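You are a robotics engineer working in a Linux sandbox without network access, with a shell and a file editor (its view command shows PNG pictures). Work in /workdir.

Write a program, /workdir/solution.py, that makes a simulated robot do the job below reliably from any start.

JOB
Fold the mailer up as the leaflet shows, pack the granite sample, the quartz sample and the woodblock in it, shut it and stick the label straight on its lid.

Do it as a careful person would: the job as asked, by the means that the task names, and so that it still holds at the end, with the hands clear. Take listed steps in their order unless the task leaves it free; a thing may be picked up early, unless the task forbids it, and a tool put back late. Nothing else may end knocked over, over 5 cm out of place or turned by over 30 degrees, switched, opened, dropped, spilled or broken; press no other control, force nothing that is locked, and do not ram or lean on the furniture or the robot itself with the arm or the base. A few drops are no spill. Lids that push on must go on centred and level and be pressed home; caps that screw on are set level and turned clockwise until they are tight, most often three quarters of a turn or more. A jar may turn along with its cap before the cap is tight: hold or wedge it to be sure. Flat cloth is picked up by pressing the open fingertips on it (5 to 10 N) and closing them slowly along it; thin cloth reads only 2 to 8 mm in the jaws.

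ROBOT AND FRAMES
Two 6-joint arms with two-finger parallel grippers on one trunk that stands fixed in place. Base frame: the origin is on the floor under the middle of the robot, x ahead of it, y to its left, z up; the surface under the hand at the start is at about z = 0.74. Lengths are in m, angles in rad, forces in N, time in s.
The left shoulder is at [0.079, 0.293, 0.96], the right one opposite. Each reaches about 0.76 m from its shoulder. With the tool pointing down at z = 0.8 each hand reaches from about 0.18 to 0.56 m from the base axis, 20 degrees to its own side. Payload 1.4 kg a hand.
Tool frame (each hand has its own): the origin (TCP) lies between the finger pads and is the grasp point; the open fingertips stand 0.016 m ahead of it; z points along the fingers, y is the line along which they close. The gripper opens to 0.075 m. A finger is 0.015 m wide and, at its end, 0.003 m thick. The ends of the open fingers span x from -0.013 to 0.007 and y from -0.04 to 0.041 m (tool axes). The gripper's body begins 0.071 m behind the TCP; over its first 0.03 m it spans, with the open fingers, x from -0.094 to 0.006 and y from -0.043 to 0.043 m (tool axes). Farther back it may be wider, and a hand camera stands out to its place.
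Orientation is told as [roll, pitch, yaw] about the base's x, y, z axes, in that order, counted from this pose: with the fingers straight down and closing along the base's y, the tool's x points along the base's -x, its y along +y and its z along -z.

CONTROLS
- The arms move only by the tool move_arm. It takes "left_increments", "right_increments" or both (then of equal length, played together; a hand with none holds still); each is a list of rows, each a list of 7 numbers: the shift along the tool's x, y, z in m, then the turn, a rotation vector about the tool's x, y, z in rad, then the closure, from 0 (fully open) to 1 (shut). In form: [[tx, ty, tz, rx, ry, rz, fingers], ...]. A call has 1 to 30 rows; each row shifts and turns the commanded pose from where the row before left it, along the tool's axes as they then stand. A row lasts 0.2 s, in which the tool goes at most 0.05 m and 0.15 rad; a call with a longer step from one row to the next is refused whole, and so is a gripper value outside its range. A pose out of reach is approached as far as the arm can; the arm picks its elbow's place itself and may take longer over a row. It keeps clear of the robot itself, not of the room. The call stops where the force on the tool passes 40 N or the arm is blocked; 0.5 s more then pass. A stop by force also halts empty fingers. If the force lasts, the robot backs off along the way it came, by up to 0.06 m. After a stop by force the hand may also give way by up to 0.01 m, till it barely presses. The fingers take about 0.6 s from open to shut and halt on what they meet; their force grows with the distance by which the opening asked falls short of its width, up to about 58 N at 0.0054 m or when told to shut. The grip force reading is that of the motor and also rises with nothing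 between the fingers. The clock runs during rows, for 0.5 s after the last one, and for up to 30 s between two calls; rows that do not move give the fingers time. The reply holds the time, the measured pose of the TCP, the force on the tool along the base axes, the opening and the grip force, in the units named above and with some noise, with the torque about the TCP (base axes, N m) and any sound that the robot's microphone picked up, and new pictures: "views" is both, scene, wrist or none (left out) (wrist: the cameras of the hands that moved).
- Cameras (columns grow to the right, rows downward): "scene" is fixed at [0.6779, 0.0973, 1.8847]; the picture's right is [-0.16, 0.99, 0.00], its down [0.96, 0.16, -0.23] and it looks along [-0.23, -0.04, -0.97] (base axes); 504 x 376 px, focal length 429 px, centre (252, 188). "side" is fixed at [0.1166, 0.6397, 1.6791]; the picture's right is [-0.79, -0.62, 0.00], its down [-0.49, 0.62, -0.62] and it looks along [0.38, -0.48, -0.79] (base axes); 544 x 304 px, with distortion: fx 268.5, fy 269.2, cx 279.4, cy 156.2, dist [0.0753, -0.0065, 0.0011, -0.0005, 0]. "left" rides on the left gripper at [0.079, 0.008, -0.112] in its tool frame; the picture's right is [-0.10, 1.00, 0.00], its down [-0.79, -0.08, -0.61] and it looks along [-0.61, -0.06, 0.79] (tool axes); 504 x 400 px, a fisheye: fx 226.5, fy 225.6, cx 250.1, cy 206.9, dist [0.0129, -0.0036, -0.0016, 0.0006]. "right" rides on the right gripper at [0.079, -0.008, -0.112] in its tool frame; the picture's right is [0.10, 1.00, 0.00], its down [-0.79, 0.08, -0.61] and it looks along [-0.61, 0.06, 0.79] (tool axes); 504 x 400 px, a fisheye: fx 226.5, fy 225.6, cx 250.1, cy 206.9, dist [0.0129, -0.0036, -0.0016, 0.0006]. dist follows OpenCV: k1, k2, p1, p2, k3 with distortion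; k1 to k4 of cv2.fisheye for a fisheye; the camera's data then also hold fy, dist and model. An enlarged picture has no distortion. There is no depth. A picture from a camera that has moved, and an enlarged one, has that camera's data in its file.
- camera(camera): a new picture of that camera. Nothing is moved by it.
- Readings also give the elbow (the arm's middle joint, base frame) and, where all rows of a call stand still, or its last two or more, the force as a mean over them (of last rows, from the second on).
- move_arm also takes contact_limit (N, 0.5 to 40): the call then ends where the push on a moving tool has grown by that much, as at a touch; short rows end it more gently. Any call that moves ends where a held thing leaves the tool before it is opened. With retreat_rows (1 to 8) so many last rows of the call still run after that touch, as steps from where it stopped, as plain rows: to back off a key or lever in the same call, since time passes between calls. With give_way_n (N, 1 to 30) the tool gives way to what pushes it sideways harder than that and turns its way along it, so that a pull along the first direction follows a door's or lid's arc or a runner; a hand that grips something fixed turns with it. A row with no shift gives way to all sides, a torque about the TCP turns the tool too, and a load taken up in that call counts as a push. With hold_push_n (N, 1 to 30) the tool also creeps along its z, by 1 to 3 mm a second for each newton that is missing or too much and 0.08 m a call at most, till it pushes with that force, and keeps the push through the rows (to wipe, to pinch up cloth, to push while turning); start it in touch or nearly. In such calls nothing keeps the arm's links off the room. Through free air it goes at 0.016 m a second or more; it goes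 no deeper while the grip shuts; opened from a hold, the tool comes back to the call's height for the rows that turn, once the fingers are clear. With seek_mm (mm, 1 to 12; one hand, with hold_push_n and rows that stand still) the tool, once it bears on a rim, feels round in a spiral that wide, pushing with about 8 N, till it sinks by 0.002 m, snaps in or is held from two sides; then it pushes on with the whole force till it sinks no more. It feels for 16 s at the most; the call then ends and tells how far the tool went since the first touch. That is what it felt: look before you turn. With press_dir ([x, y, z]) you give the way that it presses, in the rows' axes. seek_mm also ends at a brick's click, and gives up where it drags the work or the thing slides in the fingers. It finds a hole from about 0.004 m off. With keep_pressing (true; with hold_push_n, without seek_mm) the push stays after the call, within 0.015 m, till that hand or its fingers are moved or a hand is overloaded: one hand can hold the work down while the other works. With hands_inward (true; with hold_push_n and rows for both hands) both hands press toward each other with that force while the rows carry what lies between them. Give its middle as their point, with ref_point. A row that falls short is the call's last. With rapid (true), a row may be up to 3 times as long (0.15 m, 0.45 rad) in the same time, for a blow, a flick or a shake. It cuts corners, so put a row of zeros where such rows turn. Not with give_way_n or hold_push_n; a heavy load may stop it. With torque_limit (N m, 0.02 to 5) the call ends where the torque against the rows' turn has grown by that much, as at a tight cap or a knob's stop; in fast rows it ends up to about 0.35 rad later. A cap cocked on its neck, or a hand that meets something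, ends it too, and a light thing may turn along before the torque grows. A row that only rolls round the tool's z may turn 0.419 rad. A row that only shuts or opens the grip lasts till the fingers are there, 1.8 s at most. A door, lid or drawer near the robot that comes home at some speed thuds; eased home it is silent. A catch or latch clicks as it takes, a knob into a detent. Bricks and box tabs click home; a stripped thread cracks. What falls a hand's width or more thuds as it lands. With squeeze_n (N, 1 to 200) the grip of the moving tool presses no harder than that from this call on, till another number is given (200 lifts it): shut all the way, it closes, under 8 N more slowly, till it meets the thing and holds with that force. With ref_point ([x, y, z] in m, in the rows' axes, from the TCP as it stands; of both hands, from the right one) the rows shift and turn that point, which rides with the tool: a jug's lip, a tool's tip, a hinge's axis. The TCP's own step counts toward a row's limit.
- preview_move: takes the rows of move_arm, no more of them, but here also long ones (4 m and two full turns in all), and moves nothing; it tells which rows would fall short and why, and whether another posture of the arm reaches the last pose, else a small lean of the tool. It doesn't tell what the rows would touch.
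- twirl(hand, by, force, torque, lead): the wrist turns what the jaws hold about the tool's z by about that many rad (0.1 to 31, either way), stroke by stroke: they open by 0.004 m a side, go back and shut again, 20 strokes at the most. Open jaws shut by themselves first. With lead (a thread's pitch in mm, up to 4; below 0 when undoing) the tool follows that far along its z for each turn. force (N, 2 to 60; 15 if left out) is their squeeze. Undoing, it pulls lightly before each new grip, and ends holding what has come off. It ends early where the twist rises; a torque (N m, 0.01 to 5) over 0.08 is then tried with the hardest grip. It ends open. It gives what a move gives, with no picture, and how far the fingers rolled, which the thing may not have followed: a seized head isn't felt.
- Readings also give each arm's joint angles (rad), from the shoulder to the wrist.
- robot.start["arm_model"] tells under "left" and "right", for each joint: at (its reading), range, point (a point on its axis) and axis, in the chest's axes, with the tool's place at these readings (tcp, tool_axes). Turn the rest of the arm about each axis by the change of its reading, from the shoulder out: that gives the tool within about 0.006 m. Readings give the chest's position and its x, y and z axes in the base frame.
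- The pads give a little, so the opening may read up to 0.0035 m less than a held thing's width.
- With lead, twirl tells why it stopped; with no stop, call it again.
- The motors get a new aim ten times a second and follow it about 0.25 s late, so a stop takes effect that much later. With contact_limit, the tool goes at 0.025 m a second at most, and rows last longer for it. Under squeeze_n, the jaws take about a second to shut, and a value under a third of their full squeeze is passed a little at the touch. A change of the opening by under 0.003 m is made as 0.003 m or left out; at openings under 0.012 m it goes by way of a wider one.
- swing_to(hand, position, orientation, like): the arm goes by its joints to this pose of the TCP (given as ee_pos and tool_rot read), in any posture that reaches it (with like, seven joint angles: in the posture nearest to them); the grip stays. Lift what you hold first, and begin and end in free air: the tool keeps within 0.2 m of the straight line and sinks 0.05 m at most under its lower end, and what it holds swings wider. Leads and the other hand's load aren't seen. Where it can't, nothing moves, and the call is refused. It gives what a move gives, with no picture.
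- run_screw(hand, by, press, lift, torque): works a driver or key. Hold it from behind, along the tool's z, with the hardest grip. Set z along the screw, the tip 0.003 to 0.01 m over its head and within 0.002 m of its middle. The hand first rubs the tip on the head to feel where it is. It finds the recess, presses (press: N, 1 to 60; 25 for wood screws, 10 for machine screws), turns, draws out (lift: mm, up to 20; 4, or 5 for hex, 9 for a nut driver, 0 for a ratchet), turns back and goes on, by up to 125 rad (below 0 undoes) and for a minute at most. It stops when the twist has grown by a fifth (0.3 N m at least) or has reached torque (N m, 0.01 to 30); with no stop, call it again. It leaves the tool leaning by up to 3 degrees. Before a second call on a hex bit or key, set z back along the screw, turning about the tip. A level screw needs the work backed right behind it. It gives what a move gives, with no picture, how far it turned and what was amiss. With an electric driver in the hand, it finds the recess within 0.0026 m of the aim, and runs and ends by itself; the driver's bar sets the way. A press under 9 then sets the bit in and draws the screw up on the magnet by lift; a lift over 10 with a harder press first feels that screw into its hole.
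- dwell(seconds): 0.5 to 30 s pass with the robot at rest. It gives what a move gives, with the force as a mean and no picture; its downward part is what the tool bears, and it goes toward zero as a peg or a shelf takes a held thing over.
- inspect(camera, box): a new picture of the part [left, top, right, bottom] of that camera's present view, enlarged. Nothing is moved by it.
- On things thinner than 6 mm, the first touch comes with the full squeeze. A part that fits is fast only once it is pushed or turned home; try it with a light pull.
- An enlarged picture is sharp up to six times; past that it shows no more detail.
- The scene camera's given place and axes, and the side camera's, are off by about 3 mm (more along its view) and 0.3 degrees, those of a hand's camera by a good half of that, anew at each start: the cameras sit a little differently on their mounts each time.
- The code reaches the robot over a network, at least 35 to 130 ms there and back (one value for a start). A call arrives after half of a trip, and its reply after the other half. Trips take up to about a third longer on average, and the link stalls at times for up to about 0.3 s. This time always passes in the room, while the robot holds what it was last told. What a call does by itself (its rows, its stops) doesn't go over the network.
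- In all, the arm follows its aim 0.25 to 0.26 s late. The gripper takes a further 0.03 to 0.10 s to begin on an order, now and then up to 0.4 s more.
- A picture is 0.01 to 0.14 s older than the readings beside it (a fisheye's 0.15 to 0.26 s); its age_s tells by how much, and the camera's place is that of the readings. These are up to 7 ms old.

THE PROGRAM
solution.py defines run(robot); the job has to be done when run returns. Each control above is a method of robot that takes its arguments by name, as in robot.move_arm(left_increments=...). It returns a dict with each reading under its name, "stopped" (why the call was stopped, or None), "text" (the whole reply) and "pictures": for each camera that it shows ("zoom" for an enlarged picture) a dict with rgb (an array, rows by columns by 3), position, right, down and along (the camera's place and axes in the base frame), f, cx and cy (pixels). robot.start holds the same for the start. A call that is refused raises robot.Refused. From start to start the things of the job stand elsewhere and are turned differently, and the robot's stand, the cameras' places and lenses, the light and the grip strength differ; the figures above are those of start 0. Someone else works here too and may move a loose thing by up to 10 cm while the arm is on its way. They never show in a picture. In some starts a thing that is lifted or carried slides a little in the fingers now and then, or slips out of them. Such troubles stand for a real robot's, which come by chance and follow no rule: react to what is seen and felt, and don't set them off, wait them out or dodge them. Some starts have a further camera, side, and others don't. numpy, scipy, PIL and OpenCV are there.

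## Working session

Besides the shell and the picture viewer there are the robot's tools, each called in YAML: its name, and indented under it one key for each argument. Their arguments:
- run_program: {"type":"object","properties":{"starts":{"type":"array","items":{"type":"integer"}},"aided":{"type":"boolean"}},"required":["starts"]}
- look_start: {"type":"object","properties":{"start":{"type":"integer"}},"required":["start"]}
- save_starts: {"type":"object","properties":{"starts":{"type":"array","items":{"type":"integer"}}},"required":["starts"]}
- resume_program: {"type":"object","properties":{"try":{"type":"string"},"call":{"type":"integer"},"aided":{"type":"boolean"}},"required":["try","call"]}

Start 0 reads:
t: 0.0
left_ee_pos: [0.355, 0.1696, 0.9552]
left_tool_rot: [0.009, 0.009, 0.0]
left_wrist_force: [0.6, 0.6, 0.3]
left_ft_torque: [0.03, -0.01, -0.03]
left_width: 0.075
left_finger_force: 0.1
left_joint angles: [0.37, 0.365, 0.0, 1.491, 1.297, 1.576, 0.37]
left_elbow: [0.1671, 0.2589, 1.2069]
right_ee_pos: [0.2761, -0.4428, 0.9539]
right_tool_rot: [-0.007, 0.007, 0.002]
right_wrist_force: [0.4, -0.2, -0.1]
right_ft_torque: [0.03, 0.02, 0.01]
right_width: 0.075
right_finger_force: 0.1
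right_joint angles: [-0.497, 0.101, 0.0, 1.824, 1.218, 1.581, -0.497]
right_elbow: [0.1011, -0.322, 1.2232]
chest position: [0.0002, 0.0, 0.96]
chest axes: [[1.0, 0.0004, 0.0], [-0.0004, 1.0, 0.0], [0.0, 0.0, 1.0]]
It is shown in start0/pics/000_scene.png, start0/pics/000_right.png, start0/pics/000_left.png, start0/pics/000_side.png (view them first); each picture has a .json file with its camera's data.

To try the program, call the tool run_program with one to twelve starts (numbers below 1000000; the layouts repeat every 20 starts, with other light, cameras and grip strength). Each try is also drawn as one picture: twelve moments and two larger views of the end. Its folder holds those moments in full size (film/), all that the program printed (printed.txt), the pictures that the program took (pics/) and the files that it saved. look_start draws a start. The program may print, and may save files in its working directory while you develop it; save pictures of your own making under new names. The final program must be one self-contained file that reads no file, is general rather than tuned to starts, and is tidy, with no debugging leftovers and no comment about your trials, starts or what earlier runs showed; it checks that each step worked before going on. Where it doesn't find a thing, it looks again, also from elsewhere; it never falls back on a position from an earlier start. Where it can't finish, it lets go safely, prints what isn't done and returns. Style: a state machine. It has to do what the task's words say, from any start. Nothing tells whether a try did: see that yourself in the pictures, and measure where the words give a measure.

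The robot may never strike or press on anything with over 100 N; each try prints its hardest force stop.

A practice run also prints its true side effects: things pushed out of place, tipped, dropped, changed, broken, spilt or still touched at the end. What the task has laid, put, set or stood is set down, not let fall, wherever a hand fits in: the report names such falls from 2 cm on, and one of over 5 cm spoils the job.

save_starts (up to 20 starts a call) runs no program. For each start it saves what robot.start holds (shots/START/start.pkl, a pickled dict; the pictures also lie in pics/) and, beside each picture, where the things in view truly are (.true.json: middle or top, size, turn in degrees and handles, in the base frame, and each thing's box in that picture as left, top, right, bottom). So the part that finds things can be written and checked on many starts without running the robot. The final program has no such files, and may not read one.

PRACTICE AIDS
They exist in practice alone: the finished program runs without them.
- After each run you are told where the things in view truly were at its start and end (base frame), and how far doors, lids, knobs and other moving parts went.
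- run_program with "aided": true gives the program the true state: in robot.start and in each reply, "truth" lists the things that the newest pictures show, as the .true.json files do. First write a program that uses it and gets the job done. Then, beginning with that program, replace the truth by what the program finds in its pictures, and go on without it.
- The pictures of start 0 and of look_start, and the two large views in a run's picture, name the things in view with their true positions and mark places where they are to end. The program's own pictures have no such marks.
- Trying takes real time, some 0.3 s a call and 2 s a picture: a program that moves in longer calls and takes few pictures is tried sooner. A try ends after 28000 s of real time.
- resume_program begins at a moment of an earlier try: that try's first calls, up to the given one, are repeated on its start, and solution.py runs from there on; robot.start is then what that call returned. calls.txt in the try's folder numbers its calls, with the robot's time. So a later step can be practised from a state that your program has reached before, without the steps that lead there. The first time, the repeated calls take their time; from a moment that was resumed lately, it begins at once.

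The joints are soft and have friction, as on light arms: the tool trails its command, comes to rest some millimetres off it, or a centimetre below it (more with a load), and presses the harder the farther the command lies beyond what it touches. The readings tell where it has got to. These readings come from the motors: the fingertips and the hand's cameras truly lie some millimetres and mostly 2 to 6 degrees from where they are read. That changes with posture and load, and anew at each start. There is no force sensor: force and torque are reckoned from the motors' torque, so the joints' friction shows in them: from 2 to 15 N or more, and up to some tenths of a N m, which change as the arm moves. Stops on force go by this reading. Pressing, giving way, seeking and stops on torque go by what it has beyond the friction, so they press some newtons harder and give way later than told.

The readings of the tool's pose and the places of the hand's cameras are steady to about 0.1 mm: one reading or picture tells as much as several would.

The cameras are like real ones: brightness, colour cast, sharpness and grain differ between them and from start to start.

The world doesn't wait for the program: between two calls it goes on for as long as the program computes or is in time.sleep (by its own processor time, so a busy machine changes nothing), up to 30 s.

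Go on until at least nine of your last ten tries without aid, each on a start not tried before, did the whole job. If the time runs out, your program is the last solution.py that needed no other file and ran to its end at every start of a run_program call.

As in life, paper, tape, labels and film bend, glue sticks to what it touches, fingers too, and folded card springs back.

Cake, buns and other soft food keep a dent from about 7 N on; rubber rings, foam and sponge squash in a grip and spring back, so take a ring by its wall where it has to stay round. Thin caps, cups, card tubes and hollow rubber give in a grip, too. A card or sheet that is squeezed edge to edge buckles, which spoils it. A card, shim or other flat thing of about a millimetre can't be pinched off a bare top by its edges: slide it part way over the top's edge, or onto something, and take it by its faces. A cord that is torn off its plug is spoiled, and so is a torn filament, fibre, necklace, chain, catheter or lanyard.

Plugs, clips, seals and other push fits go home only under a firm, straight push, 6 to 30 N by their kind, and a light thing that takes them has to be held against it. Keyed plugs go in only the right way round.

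```bash
cd /workdir; ls -laR . | head -50; cat start0/pics/*.json; nproc; free -g; python3 -c "import sys,numpy,scipy,cv2,PIL;print(sys.version,numpy.__version__,scipy.__version__,cv2.__version__,PIL.__version__)"
```

```text
.:
total 16
drwxr-xr-x  4 agent agent 4096 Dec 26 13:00 .
drwxr-xr-x 22 root  root  4096 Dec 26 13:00 ..
drwxr-xr-x  2 agent agent 4096 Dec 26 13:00 pics
drwxr-xr-x  3 agent agent 4096 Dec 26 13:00 start0

./pics:
total 8
drwxr-xr-x 2 agent agent 4096 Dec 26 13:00 .
drwxr-xr-x 4 agent agent 4096 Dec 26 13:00 ..

./start0:
total 12
drwxr-xr-x 3 agent agent 4096 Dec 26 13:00 .
drwxr-xr-x 4 agent agent 4096 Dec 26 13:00 ..
drwxr-xr-x 2 agent agent 4096 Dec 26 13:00 pics

./start0/pics:
total 1124
drwxr-xr-x 2 agent agent   4096 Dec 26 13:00 .
drwxr-xr-x 3 agent agent   4096 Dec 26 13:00 ..
-rw-r--r-- 1 agent agent    273 Jan  1  1970 000_left.json
-rw-r--r-- 1 agent agent 282257 Jan  1  1970 000_left.png
-rw-r--r-- 1 agent agent    275 Jan  1  1970 000_right.json
-rw-r--r-- 1 agent agent 297744 Jan  1  1970 000_right.png
-rw-r--r-- 1 agent agent    197 Jan  1  1970 000_scene.json
-rw-r--r-- 1 agent agent 309010 Jan  1  1970 000_scene.png
-rw-r--r-- 1 agent agent    278 Jan  1  1970 000_side.json
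-rw-r--r-- 1 agent agent 230806 Jan  1  1970 000_side.png
{"position": [0.2772, 0.1776, 1.069], "right": [0.0983, 0.9952, 0.007], "down": [0.7924, -0.0825, 0.6045], "along": [0.602, -0.0539, -0.7966], "f": 226.5, "cx": 250.1, "cy": 206.9, "fy": 225.6, "dist": [0.0129, -0.0036, -0.0016, 0.0006], "model": "fisheye", "age_s": 0.245}{"position": [0.199, -0.449, 1.0662], "right": [-0.0976, 0.9952, -0.0076], "down": [0.7912, 0.0822, 0.6061], "along": [0.6038, 0.0532, -0.7954], "f": 226.5, "cx": 250.1, "cy": 206.9, "fy": 225.6, "dist": [0.0129, -0.0036, -0.0016, 0.0006], "model": "fisheye", "age_s": 0.242}{"position": [0.6779, 0.0973, 1.8847], "right": [-0.1629, 0.9866, 0.0], "down": [0.9593, 0.1583, -0.234], "along": [-0.2308, -0.0381, -0.9722], "f": 428.6, "cx": 252.0, "cy": 188.0, "age_s": 0.095}{"position": [0.1166, 0.6397, 1.6791], "right": [-0.7867, -0.6173, 0.0], "down": [-0.4865, 0.6201, -0.6155], "along": [0.3799, -0.4842, -0.7881], "f": 268.5, "cx": 279.4, "cy": 156.2, "fy": 269.2, "dist": [0.0753, -0.0065, 0.0011, -0.0005, 0], "model": "radial", "age_s": 0.107}2
               total        used        free      shared  buff/cache   available
Mem:               3           0           3           0           0           3
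Swap:              0           0           0
3.13.15 (main, Aug  5 2026, 12:25:43) [GCC 15.3.0] 2.3.5 1.16.1 4.12.0 12.3.0
```

View /workdir/start0/pics/000_scene.png

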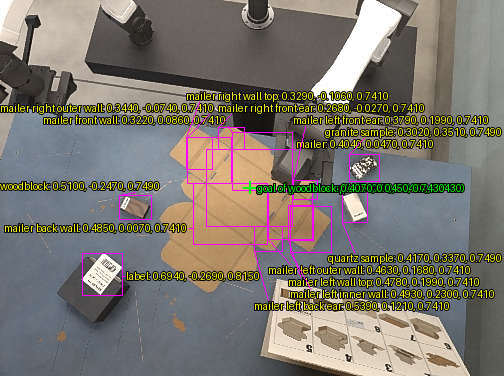

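View /workdir/start0/pics/000_right.png

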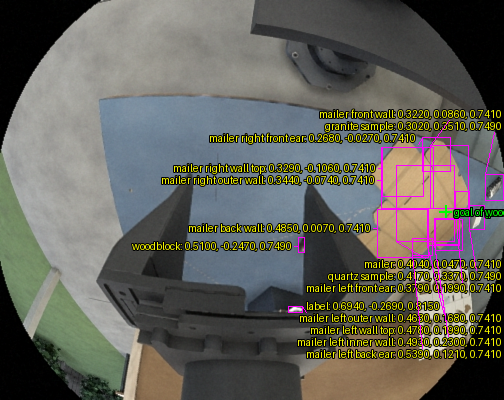

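View /workdir/start0/pics/000_left.png

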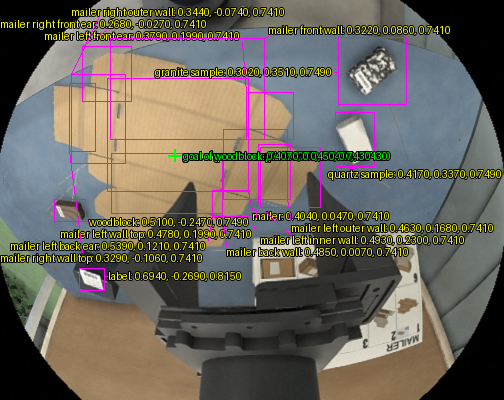

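View /workdir/start0/pics/000_side.png

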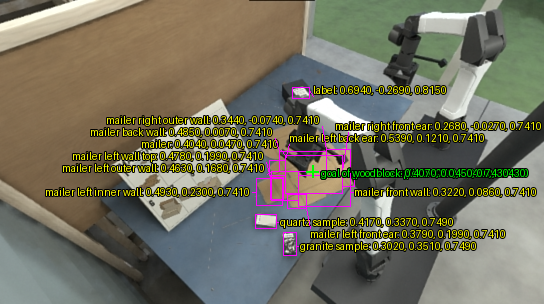

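save_starts:
  starts: [0,1,2,3,4,5,6,7,8,9,10,11,12,13,14,15,16,17,18,19]

```text
shots/0: start.pkl, pics/000_scene.true.json, pics/000_right.true.json, pics/000_left.true.json, pics/000_side.true.json
shots/1: start.pkl, pics/000_scene.true.json, pics/000_right.true.json, pics/000_left.true.json, pics/000_side.true.json
shots/2: start.pkl, pics/000_scene.true.json, pics/000_right.true.json, pics/000_left.true.json, pics/000_side.true.json
shots/3: start.pkl, pics/000_scene.true.json, pics/000_right.true.json, pics/000_left.true.json, pics/000_side.true.json
shots/4: start.pkl, pics/000_scene.true.json, pics/000_right.true.json, pics/000_left.true.json, pics/000_side.true.json
shots/5: start.pkl, pics/000_scene.true.json, pics/000_right.true.json, pics/000_left.true.json, pics/000_side.true.json
shots/6: start.pkl, pics/000_scene.true.json, pics/000_right.true.json, pics/000_left.true.json, pics/000_side.true.json
shots/7: start.pkl, pics/000_scene.true.json, pics/000_right.true.json, pics/000_left.true.json, pics/000_side.true.json
shots/8: start.pkl, pics/000_scene.true.json, pics/000_right.true.json, pics/000_left.true.json, pics/000_side.true.json
shots/9: start.pkl, pics/000_scene.true.json, pics/000_right.true.json, pics/000_left.true.json, pics/000_side.true.json
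shots/10: start.pkl, pics/000_scene.true.json, pics/000_right.true.json, pics/000_left.true.json, pics/000_side.true.json
shots/11: start.pkl, pics/000_scene.true.json, pics/000_right.true.json, pics/000_left.true.json, pics/000_side.true.json
shots/12: start.pkl, pics/000_scene.true.json, pics/000_right.true.json, pics/000_left.true.json, pics/000_side.true.json
shots/13: start.pkl, pics/000_scene.true.json, pics/000_right.true.json, pics/000_left.true.json, pics/000_side.true.json
shots/14: start.pkl, pics/000_scene.true.json, pics/000_right.true.json, pics/000_left.true.json, pics/000_side.true.json
shots/15: start.pkl, pics/000_scene.true.json, pics/000_right.true.json, pics/000_left.true.json, pics/000_side.true.json
shots/16: start.pkl, pics/000_scene.true.json, pics/000_right.true.json, pics/000_left.true.json, pics/000_side.true.json
shots/17: start.pkl, pics/000_scene.true.json, pics/000_right.true.json, pics/000_left.true.json, pics/000_side.true.json
shots/18: start.pkl, pics/000_scene.true.json, pics/000_right.true.json, pics/000_left.true.json, pics/000_side.true.json
shots/19: start.pkl, pics/000_scene.true.json, pics/000_right.true.json, pics/000_left.true.json, pics/000_side.true.json
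```

```bash
cd /workdir; ls shots/0 shots/0/pics; python3 -c "
import json
for c in ['scene','left','side']:
    d=json.load(open(f'shots/0/pics/000_{c}.true.json'))
    print(c)
    if isinstance(d,list):
        for e in d: print(e)
    else: print(d)
"; python3 -c "
import pickle
s=pickle.load(open('shots/0/start.pkl','rb'))
for k,v in s.items():
    if k=='pictures':
        for c,p in v.items(): print(c,{a:(b if a!='rgb' else b.shape) for a,b in p.items()})
    else: print(k,repr(v))
"
```

```text
shots/0:
pics
start.pkl

shots/0/pics:
000_left.json
000_left.png
000_left.true.json
000_right.json
000_right.png
000_right.true.json
000_scene.json
000_scene.png
000_scene.true.json
000_side.json
000_side.png
000_side.true.json
scene
{'time_s': 0.0, 'things': [{'name': 'mailer', 'centre': [0.404, 0.047, 0.741], 'size': [0.206, 0.118, 0.003], 'yaw': -116.0, 'tilt': 0, 'foot_top_z': [0.74, 0.743], 'box': [206, 149, 292, 226]}, {'name': 'granite sample', 'centre': [0.302, 0.351, 0.749], 'size': [0.04, 0.072, 0.018], 'yaw': 43.0, 'tilt': 0, 'foot_top_z': [0.74, 0.758], 'box': [349, 154, 379, 181]}, {'name': 'mailer inside', 'top': [0.407, 0.045, 0.743], 'size': [0.162, 0.091], 'yaw': -116.0}, {'name': 'quartz sample', 'centre': [0.417, 0.337, 0.749], 'size': [0.04, 0.072, 0.018], 'yaw': 120.0, 'tilt': 0, 'foot_top_z': [0.74, 0.758], 'box': [342, 192, 367, 222]}, {'name': 'woodblock', 'centre': [0.51, -0.247, 0.749], 'size': [0.04, 0.072, 0.018], 'yaw': -13.0, 'tilt': 0, 'foot_top_z': [0.74, 0.758], 'box': [119, 195, 151, 219]}, {'name': 'label', 'centre': [0.694, -0.269, 0.815], 'size': [0.06, 0.08, 0.0], 'yaw': -117.0, 'tilt': 0, 'foot_top_z': [0.815, 0.816], 'box': [82, 253, 122, 295]}, {'name': 'mailer left front ear', 'centre': [0.379, 0.199, 0.741], 'handles': [[0.392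, 0.216, 0.741]], 'moves': 'turns', 'axis': [0.9, -0.44, 0.0], 'pivot': [0.366, 0.177, 0.741], 'now': -0.0, 'shut_open': [90.0, 0.0], 'box': [293, 180, 317, 199]}, {'name': 'mailer front wall', 'centre': [0.322, 0.086, 0.741], 'moves': 'turns', 'axis': [0.44, 0.9, 0.0], 'pivot': [0.351, 0.073, 0.741], 'now': 0.0, 'shut_open': [90.0, 0.0], 'box': [232, 132, 292, 190]}, {'name': 'mailer left outer wall', 'centre': [0.463, 0.168, 0.741], 'moves': 'turns', 'axis': [0.9, -0.44, 0.0], 'pivot': [0.449, 0.14, 0.741], 'now': -0.0, 'shut_open': [90.0, 0.0], 'box': [268, 191, 312, 239]}, {'name': 'mailer left wall top', 'centre': [0.478, 0.199, 0.741], 'moves': 'turns', 'axis': [0.9, -0.44, 0.0], 'pivot': [0.477, 0.196, 0.741], 'now': 0.0, 'shut_open': [90.0, 0.0], 'box': [288, 205, 313, 240]}, {'name': 'mailer left inner wall', 'centre': [0.493, 0.23, 0.741], 'handles': [[0.504, 0.251, 0.741]], 'moves': 'turns', 'axis': [0.9, -0.44, 0.0], 'pivot': [0.48, 0.202, 0.741], 'now': 0.0, 'shut_open': [90.0, 0.0], 'box': [290, 206, 331, 252]}, {'name': 'mailer left back ear', 'centre': [0.539, 0.121, 0.741], 'handles': [[0.545, 0.141, 0.741]], 'moves': 'turns', 'axis': [0.9, -0.44, 0.0], 'pivot': [0.529, 0.096, 0.741], 'now': 0.0, 'shut_open': [90.0, 0.0], 'box': [254, 226, 282, 251]}, {'name': 'mailer back wall', 'centre': [0.485, 0.007, 0.741], 'moves': 'turns', 'axis': [-0.44, -0.9, 0.0], 'pivot': [0.457, 0.021, 0.741], 'now': -0.0, 'shut_open': [90.0, 0.0], 'box': [193, 183, 267, 244]}, {'name': 'mailer right front ear', 'centre': [0.268, -0.027, 0.741], 'handles': [[0.262, -0.048, 0.741]], 'moves': 'turns', 'axis': [-0.9, 0.44, 0.0], 'pivot': [0.278, -0.003, 0.741], 'now': -0.0, 'shut_open': [90.0, 0.0], 'box': [218, 127, 244, 149]}, {'name': 'mailer right outer wall', 'centre': [0.344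, -0.074, 0.741], 'moves': 'turns', 'axis': [-0.9, 0.44, 0.0], 'pivot': [0.358, -0.046, 0.741], 'now': -0.0, 'shut_open': [90.0, 0.0], 'box': [187, 137, 231, 183]}, {'name': 'mailer right wall top', 'centre': [0.329, -0.106, 0.741], 'moves': 'turns', 'axis': [-0.9, 0.44, 0.0], 'pivot': [0.33, -0.103, 0.741], 'now': 0.0, 'shut_open': [90.0, 0.0], 'box': [186, 137, 212, 169]}]}
left
{'time_s': 0.0, 'things': [{'name': 'mailer', 'centre': [0.404, 0.047, 0.741], 'size': [0.206, 0.118, 0.003], 'yaw': -116.0, 'tilt': 0, 'foot_top_z': [0.74, 0.743], 'box': [107, 78, 248, 191]}, {'name': 'granite sample', 'centre': [0.302, 0.351, 0.749], 'size': [0.04, 0.072, 0.018], 'yaw': 43.0, 'tilt': 0, 'foot_top_z': [0.74, 0.758], 'box': [338, 37, 406, 104]}, {'name': 'mailer inside', 'top': [0.407, 0.045, 0.743], 'size': [0.162, 0.091], 'yaw': -116.0}, {'name': 'quartz sample', 'centre': [0.417, 0.337, 0.749], 'size': [0.04, 0.072, 0.018], 'yaw': 120.0, 'tilt': 0, 'foot_top_z': [0.74, 0.758], 'box': [335, 112, 374, 166]}, {'name': 'woodblock', 'centre': [0.51, -0.247, 0.749], 'size': [0.04, 0.072, 0.018], 'yaw': -13.0, 'tilt': 0, 'foot_top_z': [0.74, 0.758], 'box': [54, 199, 85, 221]}, {'name': 'label', 'centre': [0.694, -0.269, 0.815], 'size': [0.06, 0.08, 0.0], 'yaw': -117.0, 'tilt': 0, 'foot_top_z': [0.815, 0.816], 'box': [79, 268, 104, 290]}, {'name': 'mailer left front ear', 'centre': [0.379, 0.199, 0.741], 'handles': [[0.392, 0.216, 0.741]], 'moves': 'turns', 'axis': [0.9, -0.44, 0.0], 'pivot': [0.366, 0.177, 0.741], 'now': -0.0, 'shut_open': [90.0, 0.0], 'box': [246, 92, 293, 139]}, {'name': 'mailer front wall', 'centre': [0.322, 0.086, 0.741], 'moves': 'turns', 'axis': [0.44, 0.9, 0.0], 'pivot': [0.351, 0.073, 0.741], 'now': 0.0, 'shut_open': [90.0, 0.0], 'box': [110, 38, 264, 139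]}, {'name': 'mailer left outer wall', 'centre': [0.463, 0.168, 0.741], 'moves': 'turns', 'axis': [0.9, -0.44, 0.0], 'pivot': [0.449, 0.14, 0.741], 'now': -0.0, 'shut_open': [90.0, 0.0], 'box': [223, 129, 287, 199]}, {'name': 'mailer left wall top', 'centre': [0.478, 0.199, 0.741], 'moves': 'turns', 'axis': [0.9, -0.44, 0.0], 'pivot': [0.477, 0.196, 0.741], 'now': 0.0, 'shut_open': [90.0, 0.0], 'box': [258, 144, 290, 199]}, {'name': 'mailer left inner wall', 'centre': [0.493, 0.23, 0.741], 'handles': [[0.504, 0.251, 0.741]], 'moves': 'turns', 'axis': [0.9, -0.44, 0.0], 'pivot': [0.48, 0.202, 0.741], 'now': 0.0, 'shut_open': [90.0, 0.0], 'box': [260, 147, 320, 207]}, {'name': 'mailer left back ear', 'centre': [0.539, 0.121, 0.741], 'handles': [[0.545, 0.141, 0.741]], 'moves': 'turns', 'axis': [0.9, -0.44, 0.0], 'pivot': [0.529, 0.096, 0.741], 'now': 0.0, 'shut_open': [90.0, 0.0], 'box': [212, 190, 249, 216]}, {'name': 'mailer back wall', 'centre': [0.485, 0.007, 0.741], 'moves': 'turns', 'axis': [-0.44, -0.9, 0.0], 'pivot': [0.457, 0.021, 0.741], 'now': -0.0, 'shut_open': [90.0, 0.0], 'box': [111, 153, 222, 213]}, {'name': 'mailer right front ear', 'centre': [0.268, -0.027, 0.741], 'handles': [[0.262, -0.048, 0.741]], 'moves': 'turns', 'axis': [-0.9, 0.44, 0.0], 'pivot': [0.278, -0.003, 0.741], 'now': -0.0, 'shut_open': [90.0, 0.0], 'box': [82, 46, 131, 101]}, {'name': 'mailer right outer wall', 'centre': [0.344, -0.074, 0.741], 'moves': 'turns', 'axis': [-0.9, 0.44, 0.0], 'pivot': [0.358, -0.046, 0.741], 'now': -0.0, 'shut_open': [90.0, 0.0], 'box': [71, 74, 125, 163]}, {'name': 'mailer right wall top', 'centre': [0.329, -0.106, 0.741], 'moves': 'turns', 'axis': [-0.9, 0.44, 0.0], 'pivot': [0.33, -0.103, 0.741], 'now': 0.0, 'shut_open': [90.0, 0.0], 'box': [69, 83, 95, 151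]}]}
side
{'time_s': 0.0, 'things': [{'name': 'mailer', 'centre': [0.404, 0.047, 0.741], 'size': [0.206, 0.118, 0.003], 'yaw': -116.0, 'tilt': 0, 'foot_top_z': [0.74, 0.743], 'box': [285, 155, 342, 193]}, {'name': 'granite sample', 'centre': [0.302, 0.351, 0.749], 'size': [0.04, 0.072, 0.018], 'yaw': 43.0, 'tilt': 0, 'foot_top_z': [0.74, 0.758], 'box': [283, 232, 296, 255]}, {'name': 'mailer inside', 'top': [0.407, 0.045, 0.743], 'size': [0.162, 0.091], 'yaw': -116.0}, {'name': 'quartz sample', 'centre': [0.417, 0.337, 0.749], 'size': [0.04, 0.072, 0.018], 'yaw': 120.0, 'tilt': 0, 'foot_top_z': [0.74, 0.758], 'box': [255, 214, 276, 228]}, {'name': 'woodblock', 'centre': [0.51, -0.247, 0.749], 'size': [0.04, 0.072, 0.018], 'yaw': -13.0, 'tilt': 0, 'foot_top_z': [0.74, 0.758]}, {'name': 'label', 'centre': [0.694, -0.269, 0.815], 'size': [0.06, 0.08, 0.0], 'yaw': -117.0, 'tilt': 0, 'foot_top_z': [0.815, 0.816], 'box': [292, 87, 309, 98]}, {'name': 'mailer left front ear', 'centre': [0.379, 0.199, 0.741], 'handles': [[0.392, 0.216, 0.741]], 'moves': 'turns', 'axis': [0.9, -0.44, 0.0], 'pivot': [0.366, 0.177, 0.741], 'now': -0.0, 'shut_open': [90.0, 0.0], 'box': [287, 194, 306, 208]}, {'name': 'mailer front wall', 'centre': [0.322, 0.086, 0.741], 'moves': 'turns', 'axis': [0.44, 0.9, 0.0], 'pivot': [0.351, 0.073, 0.741], 'now': 0.0, 'shut_open': [90.0, 0.0], 'box': [298, 175, 350, 206]}, {'name': 'mailer left outer wall', 'centre': [0.463, 0.168, 0.741], 'moves': 'turns', 'axis': [0.9, -0.44, 0.0], 'pivot': [0.449, 0.14, 0.741], 'now': -0.0, 'shut_open': [90.0, 0.0], 'box': [271, 171, 298, 200]}, {'name': 'mailer left wall top', 'centre': [0.478, 0.199, 0.741], 'moves': 'turns', 'axis': [0.9, -0.44, 0.0], 'pivot': [0.477, 0.196, 0.741], 'now': 0.0, 'shut_open': [90.0, 0.0], 'box':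 [270, 177, 283, 199]}, {'name': 'mailer left inner wall', 'centre': [0.493, 0.23, 0.741], 'handles': [[0.504, 0.251, 0.741]], 'moves': 'turns', 'axis': [0.9, -0.44, 0.0], 'pivot': [0.48, 0.202, 0.741], 'now': 0.0, 'shut_open': [90.0, 0.0], 'box': [256, 178, 282, 205]}, {'name': 'mailer left back ear', 'centre': [0.539, 0.121, 0.741], 'handles': [[0.545, 0.141, 0.741]], 'moves': 'turns', 'axis': [0.9, -0.44, 0.0], 'pivot': [0.529, 0.096, 0.741], 'now': 0.0, 'shut_open': [90.0, 0.0], 'box': [269, 160, 285, 175]}, {'name': 'mailer back wall', 'centre': [0.485, 0.007, 0.741], 'moves': 'turns', 'axis': [-0.44, -0.9, 0.0], 'pivot': [0.457, 0.021, 0.741], 'now': -0.0, 'shut_open': [90.0, 0.0], 'box': [279, 151, 326, 171]}, {'name': 'mailer right front ear', 'centre': [0.268, -0.027, 0.741], 'handles': [[0.262, -0.048, 0.741]], 'moves': 'turns', 'axis': [-0.9, 0.44, 0.0], 'pivot': [0.278, -0.003, 0.741], 'now': -0.0, 'shut_open': [90.0, 0.0], 'box': [342, 171, 354, 186]}, {'name': 'mailer right outer wall', 'centre': [0.344, -0.074, 0.741], 'moves': 'turns', 'axis': [-0.9, 0.44, 0.0], 'pivot': [0.358, -0.046, 0.741], 'now': -0.0, 'shut_open': [90.0, 0.0], 'box': [326, 149, 350, 175]}, {'name': 'mailer right wall top', 'centre': [0.329, -0.106, 0.741], 'moves': 'turns', 'axis': [-0.9, 0.44, 0.0], 'pivot': [0.33, -0.103, 0.741], 'now': 0.0, 'shut_open': [90.0, 0.0]}]}
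stopped None
text 't: 0.0\nleft_ee_pos: [0.355, 0.1696, 0.9552]\nleft_tool_rot: [0.009, 0.009, 0.0]\nleft_wrist_force: [0.6, 0.6, 0.3]\nleft_ft_torque: [0.03, -0.01, -0.03]\nleft_width: 0.075\nleft_finger_force: 0.1\nleft_joint angles: [0.37, 0.365, 0.0, 1.491, 1.297, 1.576, 0.37]\nleft_elbow: [0.1671, 0.2589, 1.2069]\nright_ee_pos: [0.2761, -0.4428, 0.9539]\nright_tool_rot: [-0.007, 0.007, 0.002]\nright_wrist_force: [0.4, -0.2, -0.1]\nright_ft_torque: [0.03, 0.02, 0.01]\nright_width: 0.075\nright_finger_force: 0.1\nright_joint angles: [-0.497, 0.101, 0.0, 1.824, 1.218, 1.581, -0.497]\nright_elbow: [0.1011, -0.322, 1.2232]\nchest position: [0.0002, 0.0, 0.96]\nchest axes: [[1.0, 0.0004, 0.0], [-0.0004, 1.0, 0.0], [0.0, 0.0, 1.0]]'
t 0.0
left_ee_pos [0.355, 0.1696, 0.9552]
left_tool_rot [0.009, 0.009, 0.0]
left_wrist_force [0.6, 0.6, 0.3]
left_ft_torque [0.03, -0.01, -0.03]
left_width 0.075
left_finger_force 0.1
left_joint angles [0.37, 0.365, 0.0, 1.491, 1.297, 1.576, 0.37]
left_elbow [0.1671, 0.2589, 1.2069]
right_ee_pos [0.2761, -0.4428, 0.9539]
right_tool_rot [-0.007, 0.007, 0.002]
right_wrist_force [0.4, -0.2, -0.1]
right_ft_torque [0.03, 0.02, 0.01]
right_width 0.075
right_finger_force 0.1
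right_joint angles [-0.497, 0.101, 0.0, 1.824, 1.218, 1.581, -0.497]
right_elbow [0.1011, -0.322, 1.2232]
chest position [0.0002, 0.0, 0.96]
chest axes [[1.0, 0.0004, 0.0], [-0.0004, 1.0, 0.0], [0.0, 0.0, 1.0]]
scene {'position': array([0.6779, 0.0973, 1.8847]), 'right': array([-0.1629,  0.9866,  0.    ]), 'down': array([ 0.9593,  0.1583, -0.234 ]), 'along': array([-0.2308, -0.0381, -0.9722]), 'f': 428.6, 'cx': 252.0, 'cy': 188.0, 'age_s': 0.095, 'rgb': (376, 504, 3)}
right {'position': array([ 0.199 , -0.449 ,  1.0662]), 'right': array([-0.0976,  0.9952, -0.0076]), 'down': array([0.7912, 0.0822, 0.6061]), 'along': array([ 0.6038,  0.0532, -0.7954]), 'f': 226.5, 'cx': 250.1, 'cy': 206.9, 'fy': 225.6, 'dist': array([ 0.0129, -0.0036, -0.0016,  0.0006]), 'model': 'fisheye', 'age_s': 0.242, 'rgb': (400, 504, 3)}
left {'position': array([0.2772, 0.1776, 1.069 ]), 'right': array([0.0983, 0.9952, 0.007 ]), 'down': array([ 0.7924, -0.0825,  0.6045]), 'along': array([ 0.602 , -0.0539, -0.7966]), 'f': 226.5, 'cx': 250.1, 'cy': 206.9, 'fy': 225.6, 'dist': array([ 0.0129, -0.0036, -0.0016,  0.0006]), 'model': 'fisheye', 'age_s': 0.245, 'rgb': (400, 504, 3)}
side {'position': array([0.1166, 0.6397, 1.6791]), 'right': array([-0.7867, -0.6173,  0.    ]), 'down': array([-0.4865,  0.6201, -0.6155]), 'along': array([ 0.3799, -0.4842, -0.7881]), 'f': 268.5, 'cx': 279.4, 'cy': 156.2, 'fy': 269.2, 'dist': array([ 0.0753, -0.0065,  0.0011, -0.0005,  0.    ]), 'model': 'radial', 'age_s': 0.107, 'rgb': (304, 544, 3)}
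arm_model {'left': {'at': [0.36966, 0.36547, 0.0, 1.49103, 1.29695, 1.57551, 0.37001], 'range': [[-2.58309, 3.01942], [-1.53589, 2.05949], [0.0, 0.0], [0.03491, 3.05433], [-1.53589, 1.53589], [0.03491, 3.10669], [-2.05949, 2.05949]], 'point': [[0.06, 0.3, -0.0409], [0.0786, 0.2927, 0.0], [0.0786, 0.2927, 0.0], [0.1666, 0.2587, 0.2466], [0.4016, 0.1676, 0.2351], [0.4376, 0.1537, 0.1606], [0.4004, 0.1682, 0.1258]], 'axis': [[0.0, 0.0, -1.0], [0.3613, 0.9324, 0.0], [0.0, 0.0, 0.0], [0.3613, 0.9324, 0.0], [0.3613, 0.9324, 0.0], [0.9324, -0.3613, -0.0118], [0.0093, -0.0086, 0.9999]], 'slides': [False, False, False, False, False, False, False], 'tcp': [0.3552, 0.1694, -0.0048], 'tool_axes': [[-1.0, -0.0003, 0.0093], [-0.0003, 1.0, 0.0086], [-0.0093, 0.0086, -0.9999]]}, 'right': {'at': [-0.49724, 0.10123, 0.0, 1.82422, 1.21859, 1.58109, -0.49829], 'range': [[-2.58309, 3.01942], [-1.53589, 2.05949], [0.0, 0.0], [0.03491, 3.05433], [-1.53589, 1.53589], [0.03491, 3.10669], [-2.05949, 2.05949]], 'point': [[0.06, -0.3, -0.0409], [0.0776, -0.3095, 0.0], [0.0776, -0.3095, 0.0], [0.1011, -0.3223, 0.2626], [0.3213, -0.4418, 0.2338], [0.3558, -0.4605, 0.1597], [0.3209, -0.442, 0.1245]], 'axis': [[0.0, 0.0, 1.0], [0.477, 0.8789, 0.0], [0.0, 0.0, 0.0], [0.477, 0.8789, 0.0], [0.477, 0.8789, 0.0], [-0.8789, 0.477, 0.0025], [-0.0071, -0.0078, -0.9999]], 'slides': [False, False, False, False, False, False, False], 'tcp': [0.2759, -0.443, -0.0062], 'tool_axes': [[-1.0, -0.0011, 0.0071], [-0.0011, 1.0, -0.0078], [-0.0071, -0.0078, -0.9999]]}}
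```

```bash
cd /workdir; mkdir -p tools view; python3 -c "
from PIL import Image
W,H=504,376
for k in range(2):
    im=Image.new('RGB',(W*4,H*3))
    for j in range(10):
        i=k*10+j
        im.paste(Image.open(f'shots/{i}/pics/000_scene.png'),((j%4)*W,(j//4)*H))
    im.save(f'view/scenes{k}.png')
Image.open('shots/0/pics/000_scene.png').resize((1512,1128),Image.LANCZOS).save('view/s0.png')
Image.open('shots/0/pics/000_left.png').resize((1512,1200),Image.LANCZOS).save('view/l0.png')
"
python3 -c "
import json,pickle
for i in range(20):
    d=json.load(open(f'shots/{i}/pics/000_scene.true.json'))
    s=pickle.load(open(f'shots/{i}/start.pkl','rb'))
    print(i, list(s['pictures'].keys()), s['left_ee_pos'], s['right_ee_pos'], s['chest position'], s['pictures']['scene']['position'], s['pictures']['scene']['f'])
    for e in d['things']:
        if 'moves' not in e: print('   ',e['name'],e.get('centre',e.get('top')),e['size'],e['yaw'])
"
```

```text
0 ['scene', 'right', 'left', 'side'] [0.355, 0.1696, 0.9552] [0.2761, -0.4428, 0.9539] [0.0002, 0.0, 0.96] [0.6779 0.0973 1.8847] 428.6
    mailer [0.404, 0.047, 0.741] [0.206, 0.118, 0.003] -116.0
    granite sample [0.302, 0.351, 0.749] [0.04, 0.072, 0.018] 43.0
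    mailer inside [0.407, 0.045, 0.743] [0.162, 0.091] -116.0
    quartz sample [0.417, 0.337, 0.749] [0.04, 0.072, 0.018] 120.0
    woodblock [0.51, -0.247, 0.749] [0.04, 0.072, 0.018] -13.0
    label [0.694, -0.269, 0.815] [0.06, 0.08, 0.0] -117.0
1 ['scene', 'right', 'left', 'side'] [0.3329, 0.3024, 1.0048] [0.2688, -0.0348, 0.9552] [-0.0001, -0.0001, 0.96] [0.0512 0.1277 2.2366] 516.5
    mailer [0.349, 0.118, 0.741] [0.206, 0.118, 0.003] -74.0
    granite sample [0.378, 0.472, 0.749] [0.04, 0.072, 0.018] 8.0
    mailer inside [0.353, 0.119, 0.743] [0.162, 0.091] -74.0
    quartz sample [0.514, 0.456, 0.749] [0.04, 0.072, 0.018] 43.0
    woodblock [0.255, -0.219, 0.749] [0.04, 0.072, 0.018] 59.0
    label [0.393, -0.308, 0.815] [0.06, 0.08, 0.0] -99.0
2 ['scene', 'right', 'left', 'side'] [0.2383, 0.4935, 0.9848] [0.3175, -0.1013, 0.9547] [0.0, 0.0001, 0.96] [0.4713 0.0205 1.8986] 327.7
    mailer [0.415, 0.061, 0.741] [0.206, 0.118, 0.003] -70.0
    granite sample [0.54, 0.474, 0.749] [0.04, 0.072, 0.018] 45.0
    mailer inside [0.418, 0.063, 0.743] [0.162, 0.091] -70.0
    quartz sample [0.612, 0.324, 0.749] [0.04, 0.072, 0.018] 15.0
    woodblock [0.342, -0.261, 0.749] [0.04, 0.072, 0.018] -23.0
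    label [0.596, -0.253, 0.815] [0.06, 0.08, 0.0] -88.0
3 ['scene', 'right', 'left', 'side'] [0.3458, 0.4951, 0.9542] [0.3387, -0.2032, 0.9552] [0.0, 0.0001, 0.9599] [ 0.3236 -0.1153  1.9176] 344.2
    mailer [0.454, -0.037, 0.741] [0.206, 0.118, 0.003] -106.0
    granite sample [0.538, 0.384, 0.749] [0.04, 0.072, 0.018] -96.0
    mailer inside [0.458, -0.038, 0.743] [0.162, 0.091] -106.0
    quartz sample [0.627, 0.218, 0.749] [0.04, 0.072, 0.018] 64.0
    woodblock [0.433, -0.449, 0.749] [0.04, 0.072, 0.018] -84.0
    label [0.567, -0.387, 0.815] [0.06, 0.08, 0.0] -88.0
    label feeder [0.61, -0.385, 0.777] [0.12, 0.118, 0.075] -88.0
4 ['scene', 'right', 'left', 'side'] [0.2632, 0.0735, 1.016] [0.3472, -0.189, 0.9552] [0.0003, -0.0001, 0.9598] [ 0.1587 -0.0589  1.8754] 407.0
    mailer [0.474, -0.094, 0.741] [0.206, 0.118, 0.003] 31.0
    granite sample [0.406, 0.335, 0.749] [0.04, 0.072, 0.018] 153.0
    mailer inside [0.472, -0.091, 0.743] [0.162, 0.091] 31.0
    quartz sample [0.504, 0.324, 0.749] [0.04, 0.072, 0.018] -141.0
    woodblock [0.451, -0.375, 0.749] [0.04, 0.072, 0.018] 160.0
    label [0.636, -0.391, 0.815] [0.06, 0.08, 0.0] -65.0
5 ['scene', 'right', 'left', 'side'] [0.2935, 0.2627, 1.0085] [0.2709, -0.0343, 0.9751] [0.0001, 0.0, 0.96] [ 0.1059 -0.08    1.8036] 456.1
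    mailer [0.36, 0.131, 0.741] [0.206, 0.118, 0.003] -118.0
    granite sample [0.37, 0.403, 0.749] [0.04, 0.072, 0.018] 160.0
    mailer inside [0.364, 0.129, 0.743] [0.162, 0.091] -118.0
    quartz sample [0.504, 0.367, 0.749] [0.04, 0.072, 0.018] -61.0
    woodblock [0.355, -0.211, 0.749] [0.04, 0.072, 0.018] 49.0
    label [0.621, -0.227, 0.815] [0.06, 0.08, 0.0] -105.0
6 ['scene', 'right', 'left', 'side'] [0.3478, 0.1888, 0.9554] [0.3182, -0.0955, 0.9554] [-0.0002, -0.0001, 0.96] [0.0984 0.1077 1.8149] 411.5
    mailer [0.49, -0.028, 0.741] [0.206, 0.118, 0.003] 14.0
    granite sample [0.292, 0.241, 0.749] [0.04, 0.072, 0.018] 67.0
    mailer inside [0.489, -0.024, 0.743] [0.162, 0.091] 14.0
    quartz sample [0.397, 0.41, 0.749] [0.04, 0.072, 0.018] 116.0
    woodblock [0.268, -0.184, 0.749] [0.04, 0.072, 0.018] 28.0
    label [0.44, -0.254, 0.815] [0.06, 0.08, 0.0] -98.0
7 ['scene', 'right', 'left', 'side'] [0.2766, 0.1853, 1.0097] [0.2715, -0.0299, 0.9813] [0.0001, -0.0, 0.96] [0.6821 0.2233 1.8851] 277.9
    mailer [0.469, 0.162, 0.741] [0.206, 0.118, 0.003] -138.0
    granite sample [0.524, 0.361, 0.749] [0.04, 0.072, 0.018] 75.0
    mailer inside [0.471, 0.159, 0.743] [0.162, 0.091] -138.0
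    quartz sample [0.349, 0.425, 0.749] [0.04, 0.072, 0.018] -122.0
    woodblock [0.387, -0.16, 0.749] [0.04, 0.072, 0.018] 75.0
    label [0.478, -0.271, 0.815] [0.06, 0.08, 0.0] -88.0
8 ['scene', 'right', 'left', 'side'] [0.2922, 0.1621, 0.987] [0.2561, -0.091, 1.0206] [-0.0, 0.0001, 0.96] [ 0.2498 -0.1019  1.8912] 309.3
    mailer [0.34, 0.088, 0.741] [0.206, 0.118, 0.003] -82.0
    granite sample [0.36, 0.367, 0.749] [0.04, 0.072, 0.018] 77.0
    mailer inside [0.344, 0.089, 0.743] [0.162, 0.091] -82.0
    quartz sample [0.473, 0.328, 0.749] [0.04, 0.072, 0.018] -34.0
    woodblock [0.359, -0.371, 0.749] [0.04, 0.072, 0.018] 57.0
    label [0.478, -0.317, 0.815] [0.06, 0.08, 0.0] -82.0
9 ['scene', 'right', 'left', 'side'] [0.3304, 0.2165, 0.9954] [0.2923, -0.4157, 0.9785] [0.0, 0.0, 0.96] [ 0.4641 -0.0236  2.3396] 452.9
    mailer [0.451, 0.098, 0.741] [0.206, 0.118, 0.003] -47.0
    granite sample [0.338, 0.438, 0.749] [0.04, 0.072, 0.018] -150.0
    mailer inside [0.454, 0.101, 0.743] [0.162, 0.091] -47.0
    quartz sample [0.46, 0.427, 0.749] [0.04, 0.072, 0.018] 153.0
    woodblock [0.455, -0.282, 0.749] [0.04, 0.072, 0.018] 39.0
    label [0.532, -0.187, 0.815] [0.06, 0.08, 0.0] -95.0
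10 ['scene', 'right', 'left', 'side'] [0.3021, 0.2951, 0.9554] [0.2961, -0.4012, 0.9525] [0.0001, -0.0001, 0.9599] [0.3033 0.0747 1.9114] 411.3
    mailer [0.453, 0.157, 0.741] [0.206, 0.118, 0.003] 49.0
    granite sample [0.602, 0.427, 0.749] [0.04, 0.072, 0.018] -116.0
    mailer inside [0.45, 0.16, 0.743] [0.162, 0.091] 49.0
    quartz sample [0.326, 0.418, 0.749] [0.04, 0.072, 0.018] -109.0
    woodblock [0.386, -0.279, 0.749] [0.04, 0.072, 0.018] 125.0
    label [0.546, -0.13, 0.815] [0.06, 0.08, 0.0] -98.0
11 ['scene', 'right', 'left', 'side'] [0.3144, 0.1131, 0.9796] [0.3132, -0.1164, 0.9557] [-0.0, -0.0, 0.9599] [ 0.7764 -0.0289  1.8709] 373.3
    mailer [0.448, 0.02, 0.741] [0.206, 0.118, 0.003] -151.0
    granite sample [0.585, 0.385, 0.749] [0.04, 0.072, 0.018] 67.0
    mailer inside [0.45, 0.016, 0.743] [0.162, 0.091] -151.0
    quartz sample [0.431, 0.405, 0.749] [0.04, 0.072, 0.018] -141.0
    woodblock [0.37, -0.315, 0.749] [0.04, 0.072, 0.018] 72.0
    label [0.478, -0.414, 0.815] [0.06, 0.08, 0.0] -81.0
12 ['scene', 'right', 'left', 'side'] [0.3024, 0.1434, 0.9807] [0.2551, -0.0955, 1.0129] [-0.0, 0.0001, 0.96] [ 0.7193 -0.0642  1.8653] 372.4
    mailer [0.426, 0.05, 0.741] [0.206, 0.118, 0.003] -74.0
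    granite sample [0.358, 0.374, 0.749] [0.04, 0.072, 0.018] 96.0
    mailer inside [0.43, 0.052, 0.743] [0.162, 0.091] -74.0
    quartz sample [0.451, 0.307, 0.749] [0.04, 0.072, 0.018] 0.0
    woodblock [0.331, -0.282, 0.749] [0.04, 0.072, 0.018] -76.0
    label [0.525, -0.244, 0.815] [0.06, 0.08, 0.0] -72.0
13 ['scene', 'right', 'left', 'side'] [0.3106, 0.3021, 0.9557] [0.3105, -0.369, 0.9497] [0.0001, 0.0, 0.9602] [ 0.0678 -0.0775  2.2424] 463.4
    mailer [0.451, 0.333, 0.741] [0.206, 0.118, 0.003] 157.0
    granite sample [0.544, 0.53, 0.749] [0.04, 0.072, 0.018] -96.0
    mailer inside [0.45, 0.33, 0.743] [0.162, 0.091] 157.0
    quartz sample [0.65, 0.425, 0.749] [0.04, 0.072, 0.018] 12.0
    woodblock [0.44, -0.259, 0.749] [0.04, 0.072, 0.018] -174.0
    label [0.656, -0.085, 0.815] [0.06, 0.08, 0.0] -107.0
14 ['scene', 'right', 'left', 'side'] [0.3021, 0.1411, 0.9789] [0.3163, -0.1061, 0.9552] [0.0001, 0.0001, 0.9602] [0.6465 0.0518 1.9283] 377.0
    mailer [0.472, 0.073, 0.741] [0.206, 0.118, 0.003] 57.0
    granite sample [0.476, 0.323, 0.749] [0.04, 0.072, 0.018] 91.0
    mailer inside [0.468, 0.075, 0.743] [0.162, 0.091] 57.0
    quartz sample [0.625, 0.345, 0.749] [0.04, 0.072, 0.018] -149.0
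    woodblock [0.474, -0.37, 0.749] [0.04, 0.072, 0.018] 66.0
    label [0.612, -0.31, 0.815] [0.06, 0.08, 0.0] -70.0
15 ['scene', 'right', 'left', 'side'] [0.2913, 0.5621, 0.9563] [0.3231, -0.0831, 0.9551] [0.0001, 0.0002, 0.96] [0.308  0.2394 1.83  ] 420.1
    mailer [0.497, 0.134, 0.741] [0.206, 0.118, 0.003] 164.0
    granite sample [0.667, 0.324, 0.749] [0.04, 0.072, 0.018] 136.0
    mailer inside [0.496, 0.13, 0.743] [0.162, 0.091] 164.0
    quartz sample [0.407, 0.306, 0.749] [0.04, 0.072, 0.018] -77.0
    woodblock [0.508, -0.275, 0.749] [0.04, 0.072, 0.018] -91.0
    label [0.705, -0.188, 0.815] [0.06, 0.08, 0.0] -81.0
16 ['scene', 'right', 'left', 'side'] [0.3246, 0.2259, 0.9895] [0.3203, -0.0844, 0.9547] [-0.0002, 0.0002, 0.96] [1.0000e-03 6.3000e-03 2.2391e+00] 509.4
    mailer [0.352, 0.002, 0.741] [0.206, 0.118, 0.003] 29.0
    granite sample [0.365, 0.371, 0.749] [0.04, 0.072, 0.018] 68.0
    mailer inside [0.35, 0.006, 0.743] [0.162, 0.091] 29.0
    quartz sample [0.526, 0.446, 0.749] [0.04, 0.072, 0.018] -139.0
    woodblock [0.308, -0.274, 0.749] [0.04, 0.072, 0.018] -148.0
    label [0.411, -0.256, 0.815] [0.06, 0.08, 0.0] -63.0
17 ['scene', 'right', 'left', 'side'] [0.3547, 0.1714, 0.9553] [0.2637, -0.0722, 0.9767] [-0.0001, 0.0001, 0.96] [0.0551 0.5042 2.2051] 516.5
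    mailer [0.449, 0.017, 0.741] [0.206, 0.118, 0.003] -102.0
    granite sample [0.299, 0.302, 0.749] [0.04, 0.072, 0.018] 5.0
    mailer inside [0.453, 0.017, 0.743] [0.162, 0.091] -102.0
    quartz sample [0.437, 0.355, 0.749] [0.04, 0.072, 0.018] 76.0
    woodblock [0.316, -0.298, 0.749] [0.04, 0.072, 0.018] 171.0
    label [0.524, -0.238, 0.815] [0.06, 0.08, 0.0] -121.0
18 ['scene', 'right', 'left', 'side'] [0.3051, 0.2887, 0.9917] [0.2724, -0.0274, 0.9548] [0.0, -0.0001, 0.9599] [0.369  0.0443 1.883 ] 443.0
    mailer [0.455, 0.194, 0.741] [0.206, 0.118, 0.003] -84.0
    granite sample [0.389, 0.473, 0.749] [0.04, 0.072, 0.018] 37.0
    mailer inside [0.459, 0.194, 0.743] [0.162, 0.091] -84.0
    quartz sample [0.538, 0.426, 0.749] [0.04, 0.072, 0.018] 91.0
    woodblock [0.364, -0.202, 0.749] [0.04, 0.072, 0.018] 129.0
    label [0.689, -0.212, 0.815] [0.06, 0.08, 0.0] -67.0
19 ['scene', 'right', 'left', 'side'] [0.3312, 0.3017, 0.9559] [0.2735, -0.0093, 0.9547] [0.0002, -0.0001, 0.96] [ 0.1976 -0.1648  2.2113] 449.7
    mailer [0.417, 0.177, 0.741] [0.206, 0.118, 0.003] 137.0
    granite sample [0.337, 0.403, 0.749] [0.04, 0.072, 0.018] 135.0
    mailer inside [0.414, 0.174, 0.743] [0.162, 0.091] 137.0
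    quartz sample [0.489, 0.382, 0.749] [0.04, 0.072, 0.018] -50.0
    woodblock [0.323, -0.201, 0.749] [0.04, 0.072, 0.018] -46.0
    label [0.493, -0.218, 0.815] [0.06, 0.08, 0.0] -81.0
```

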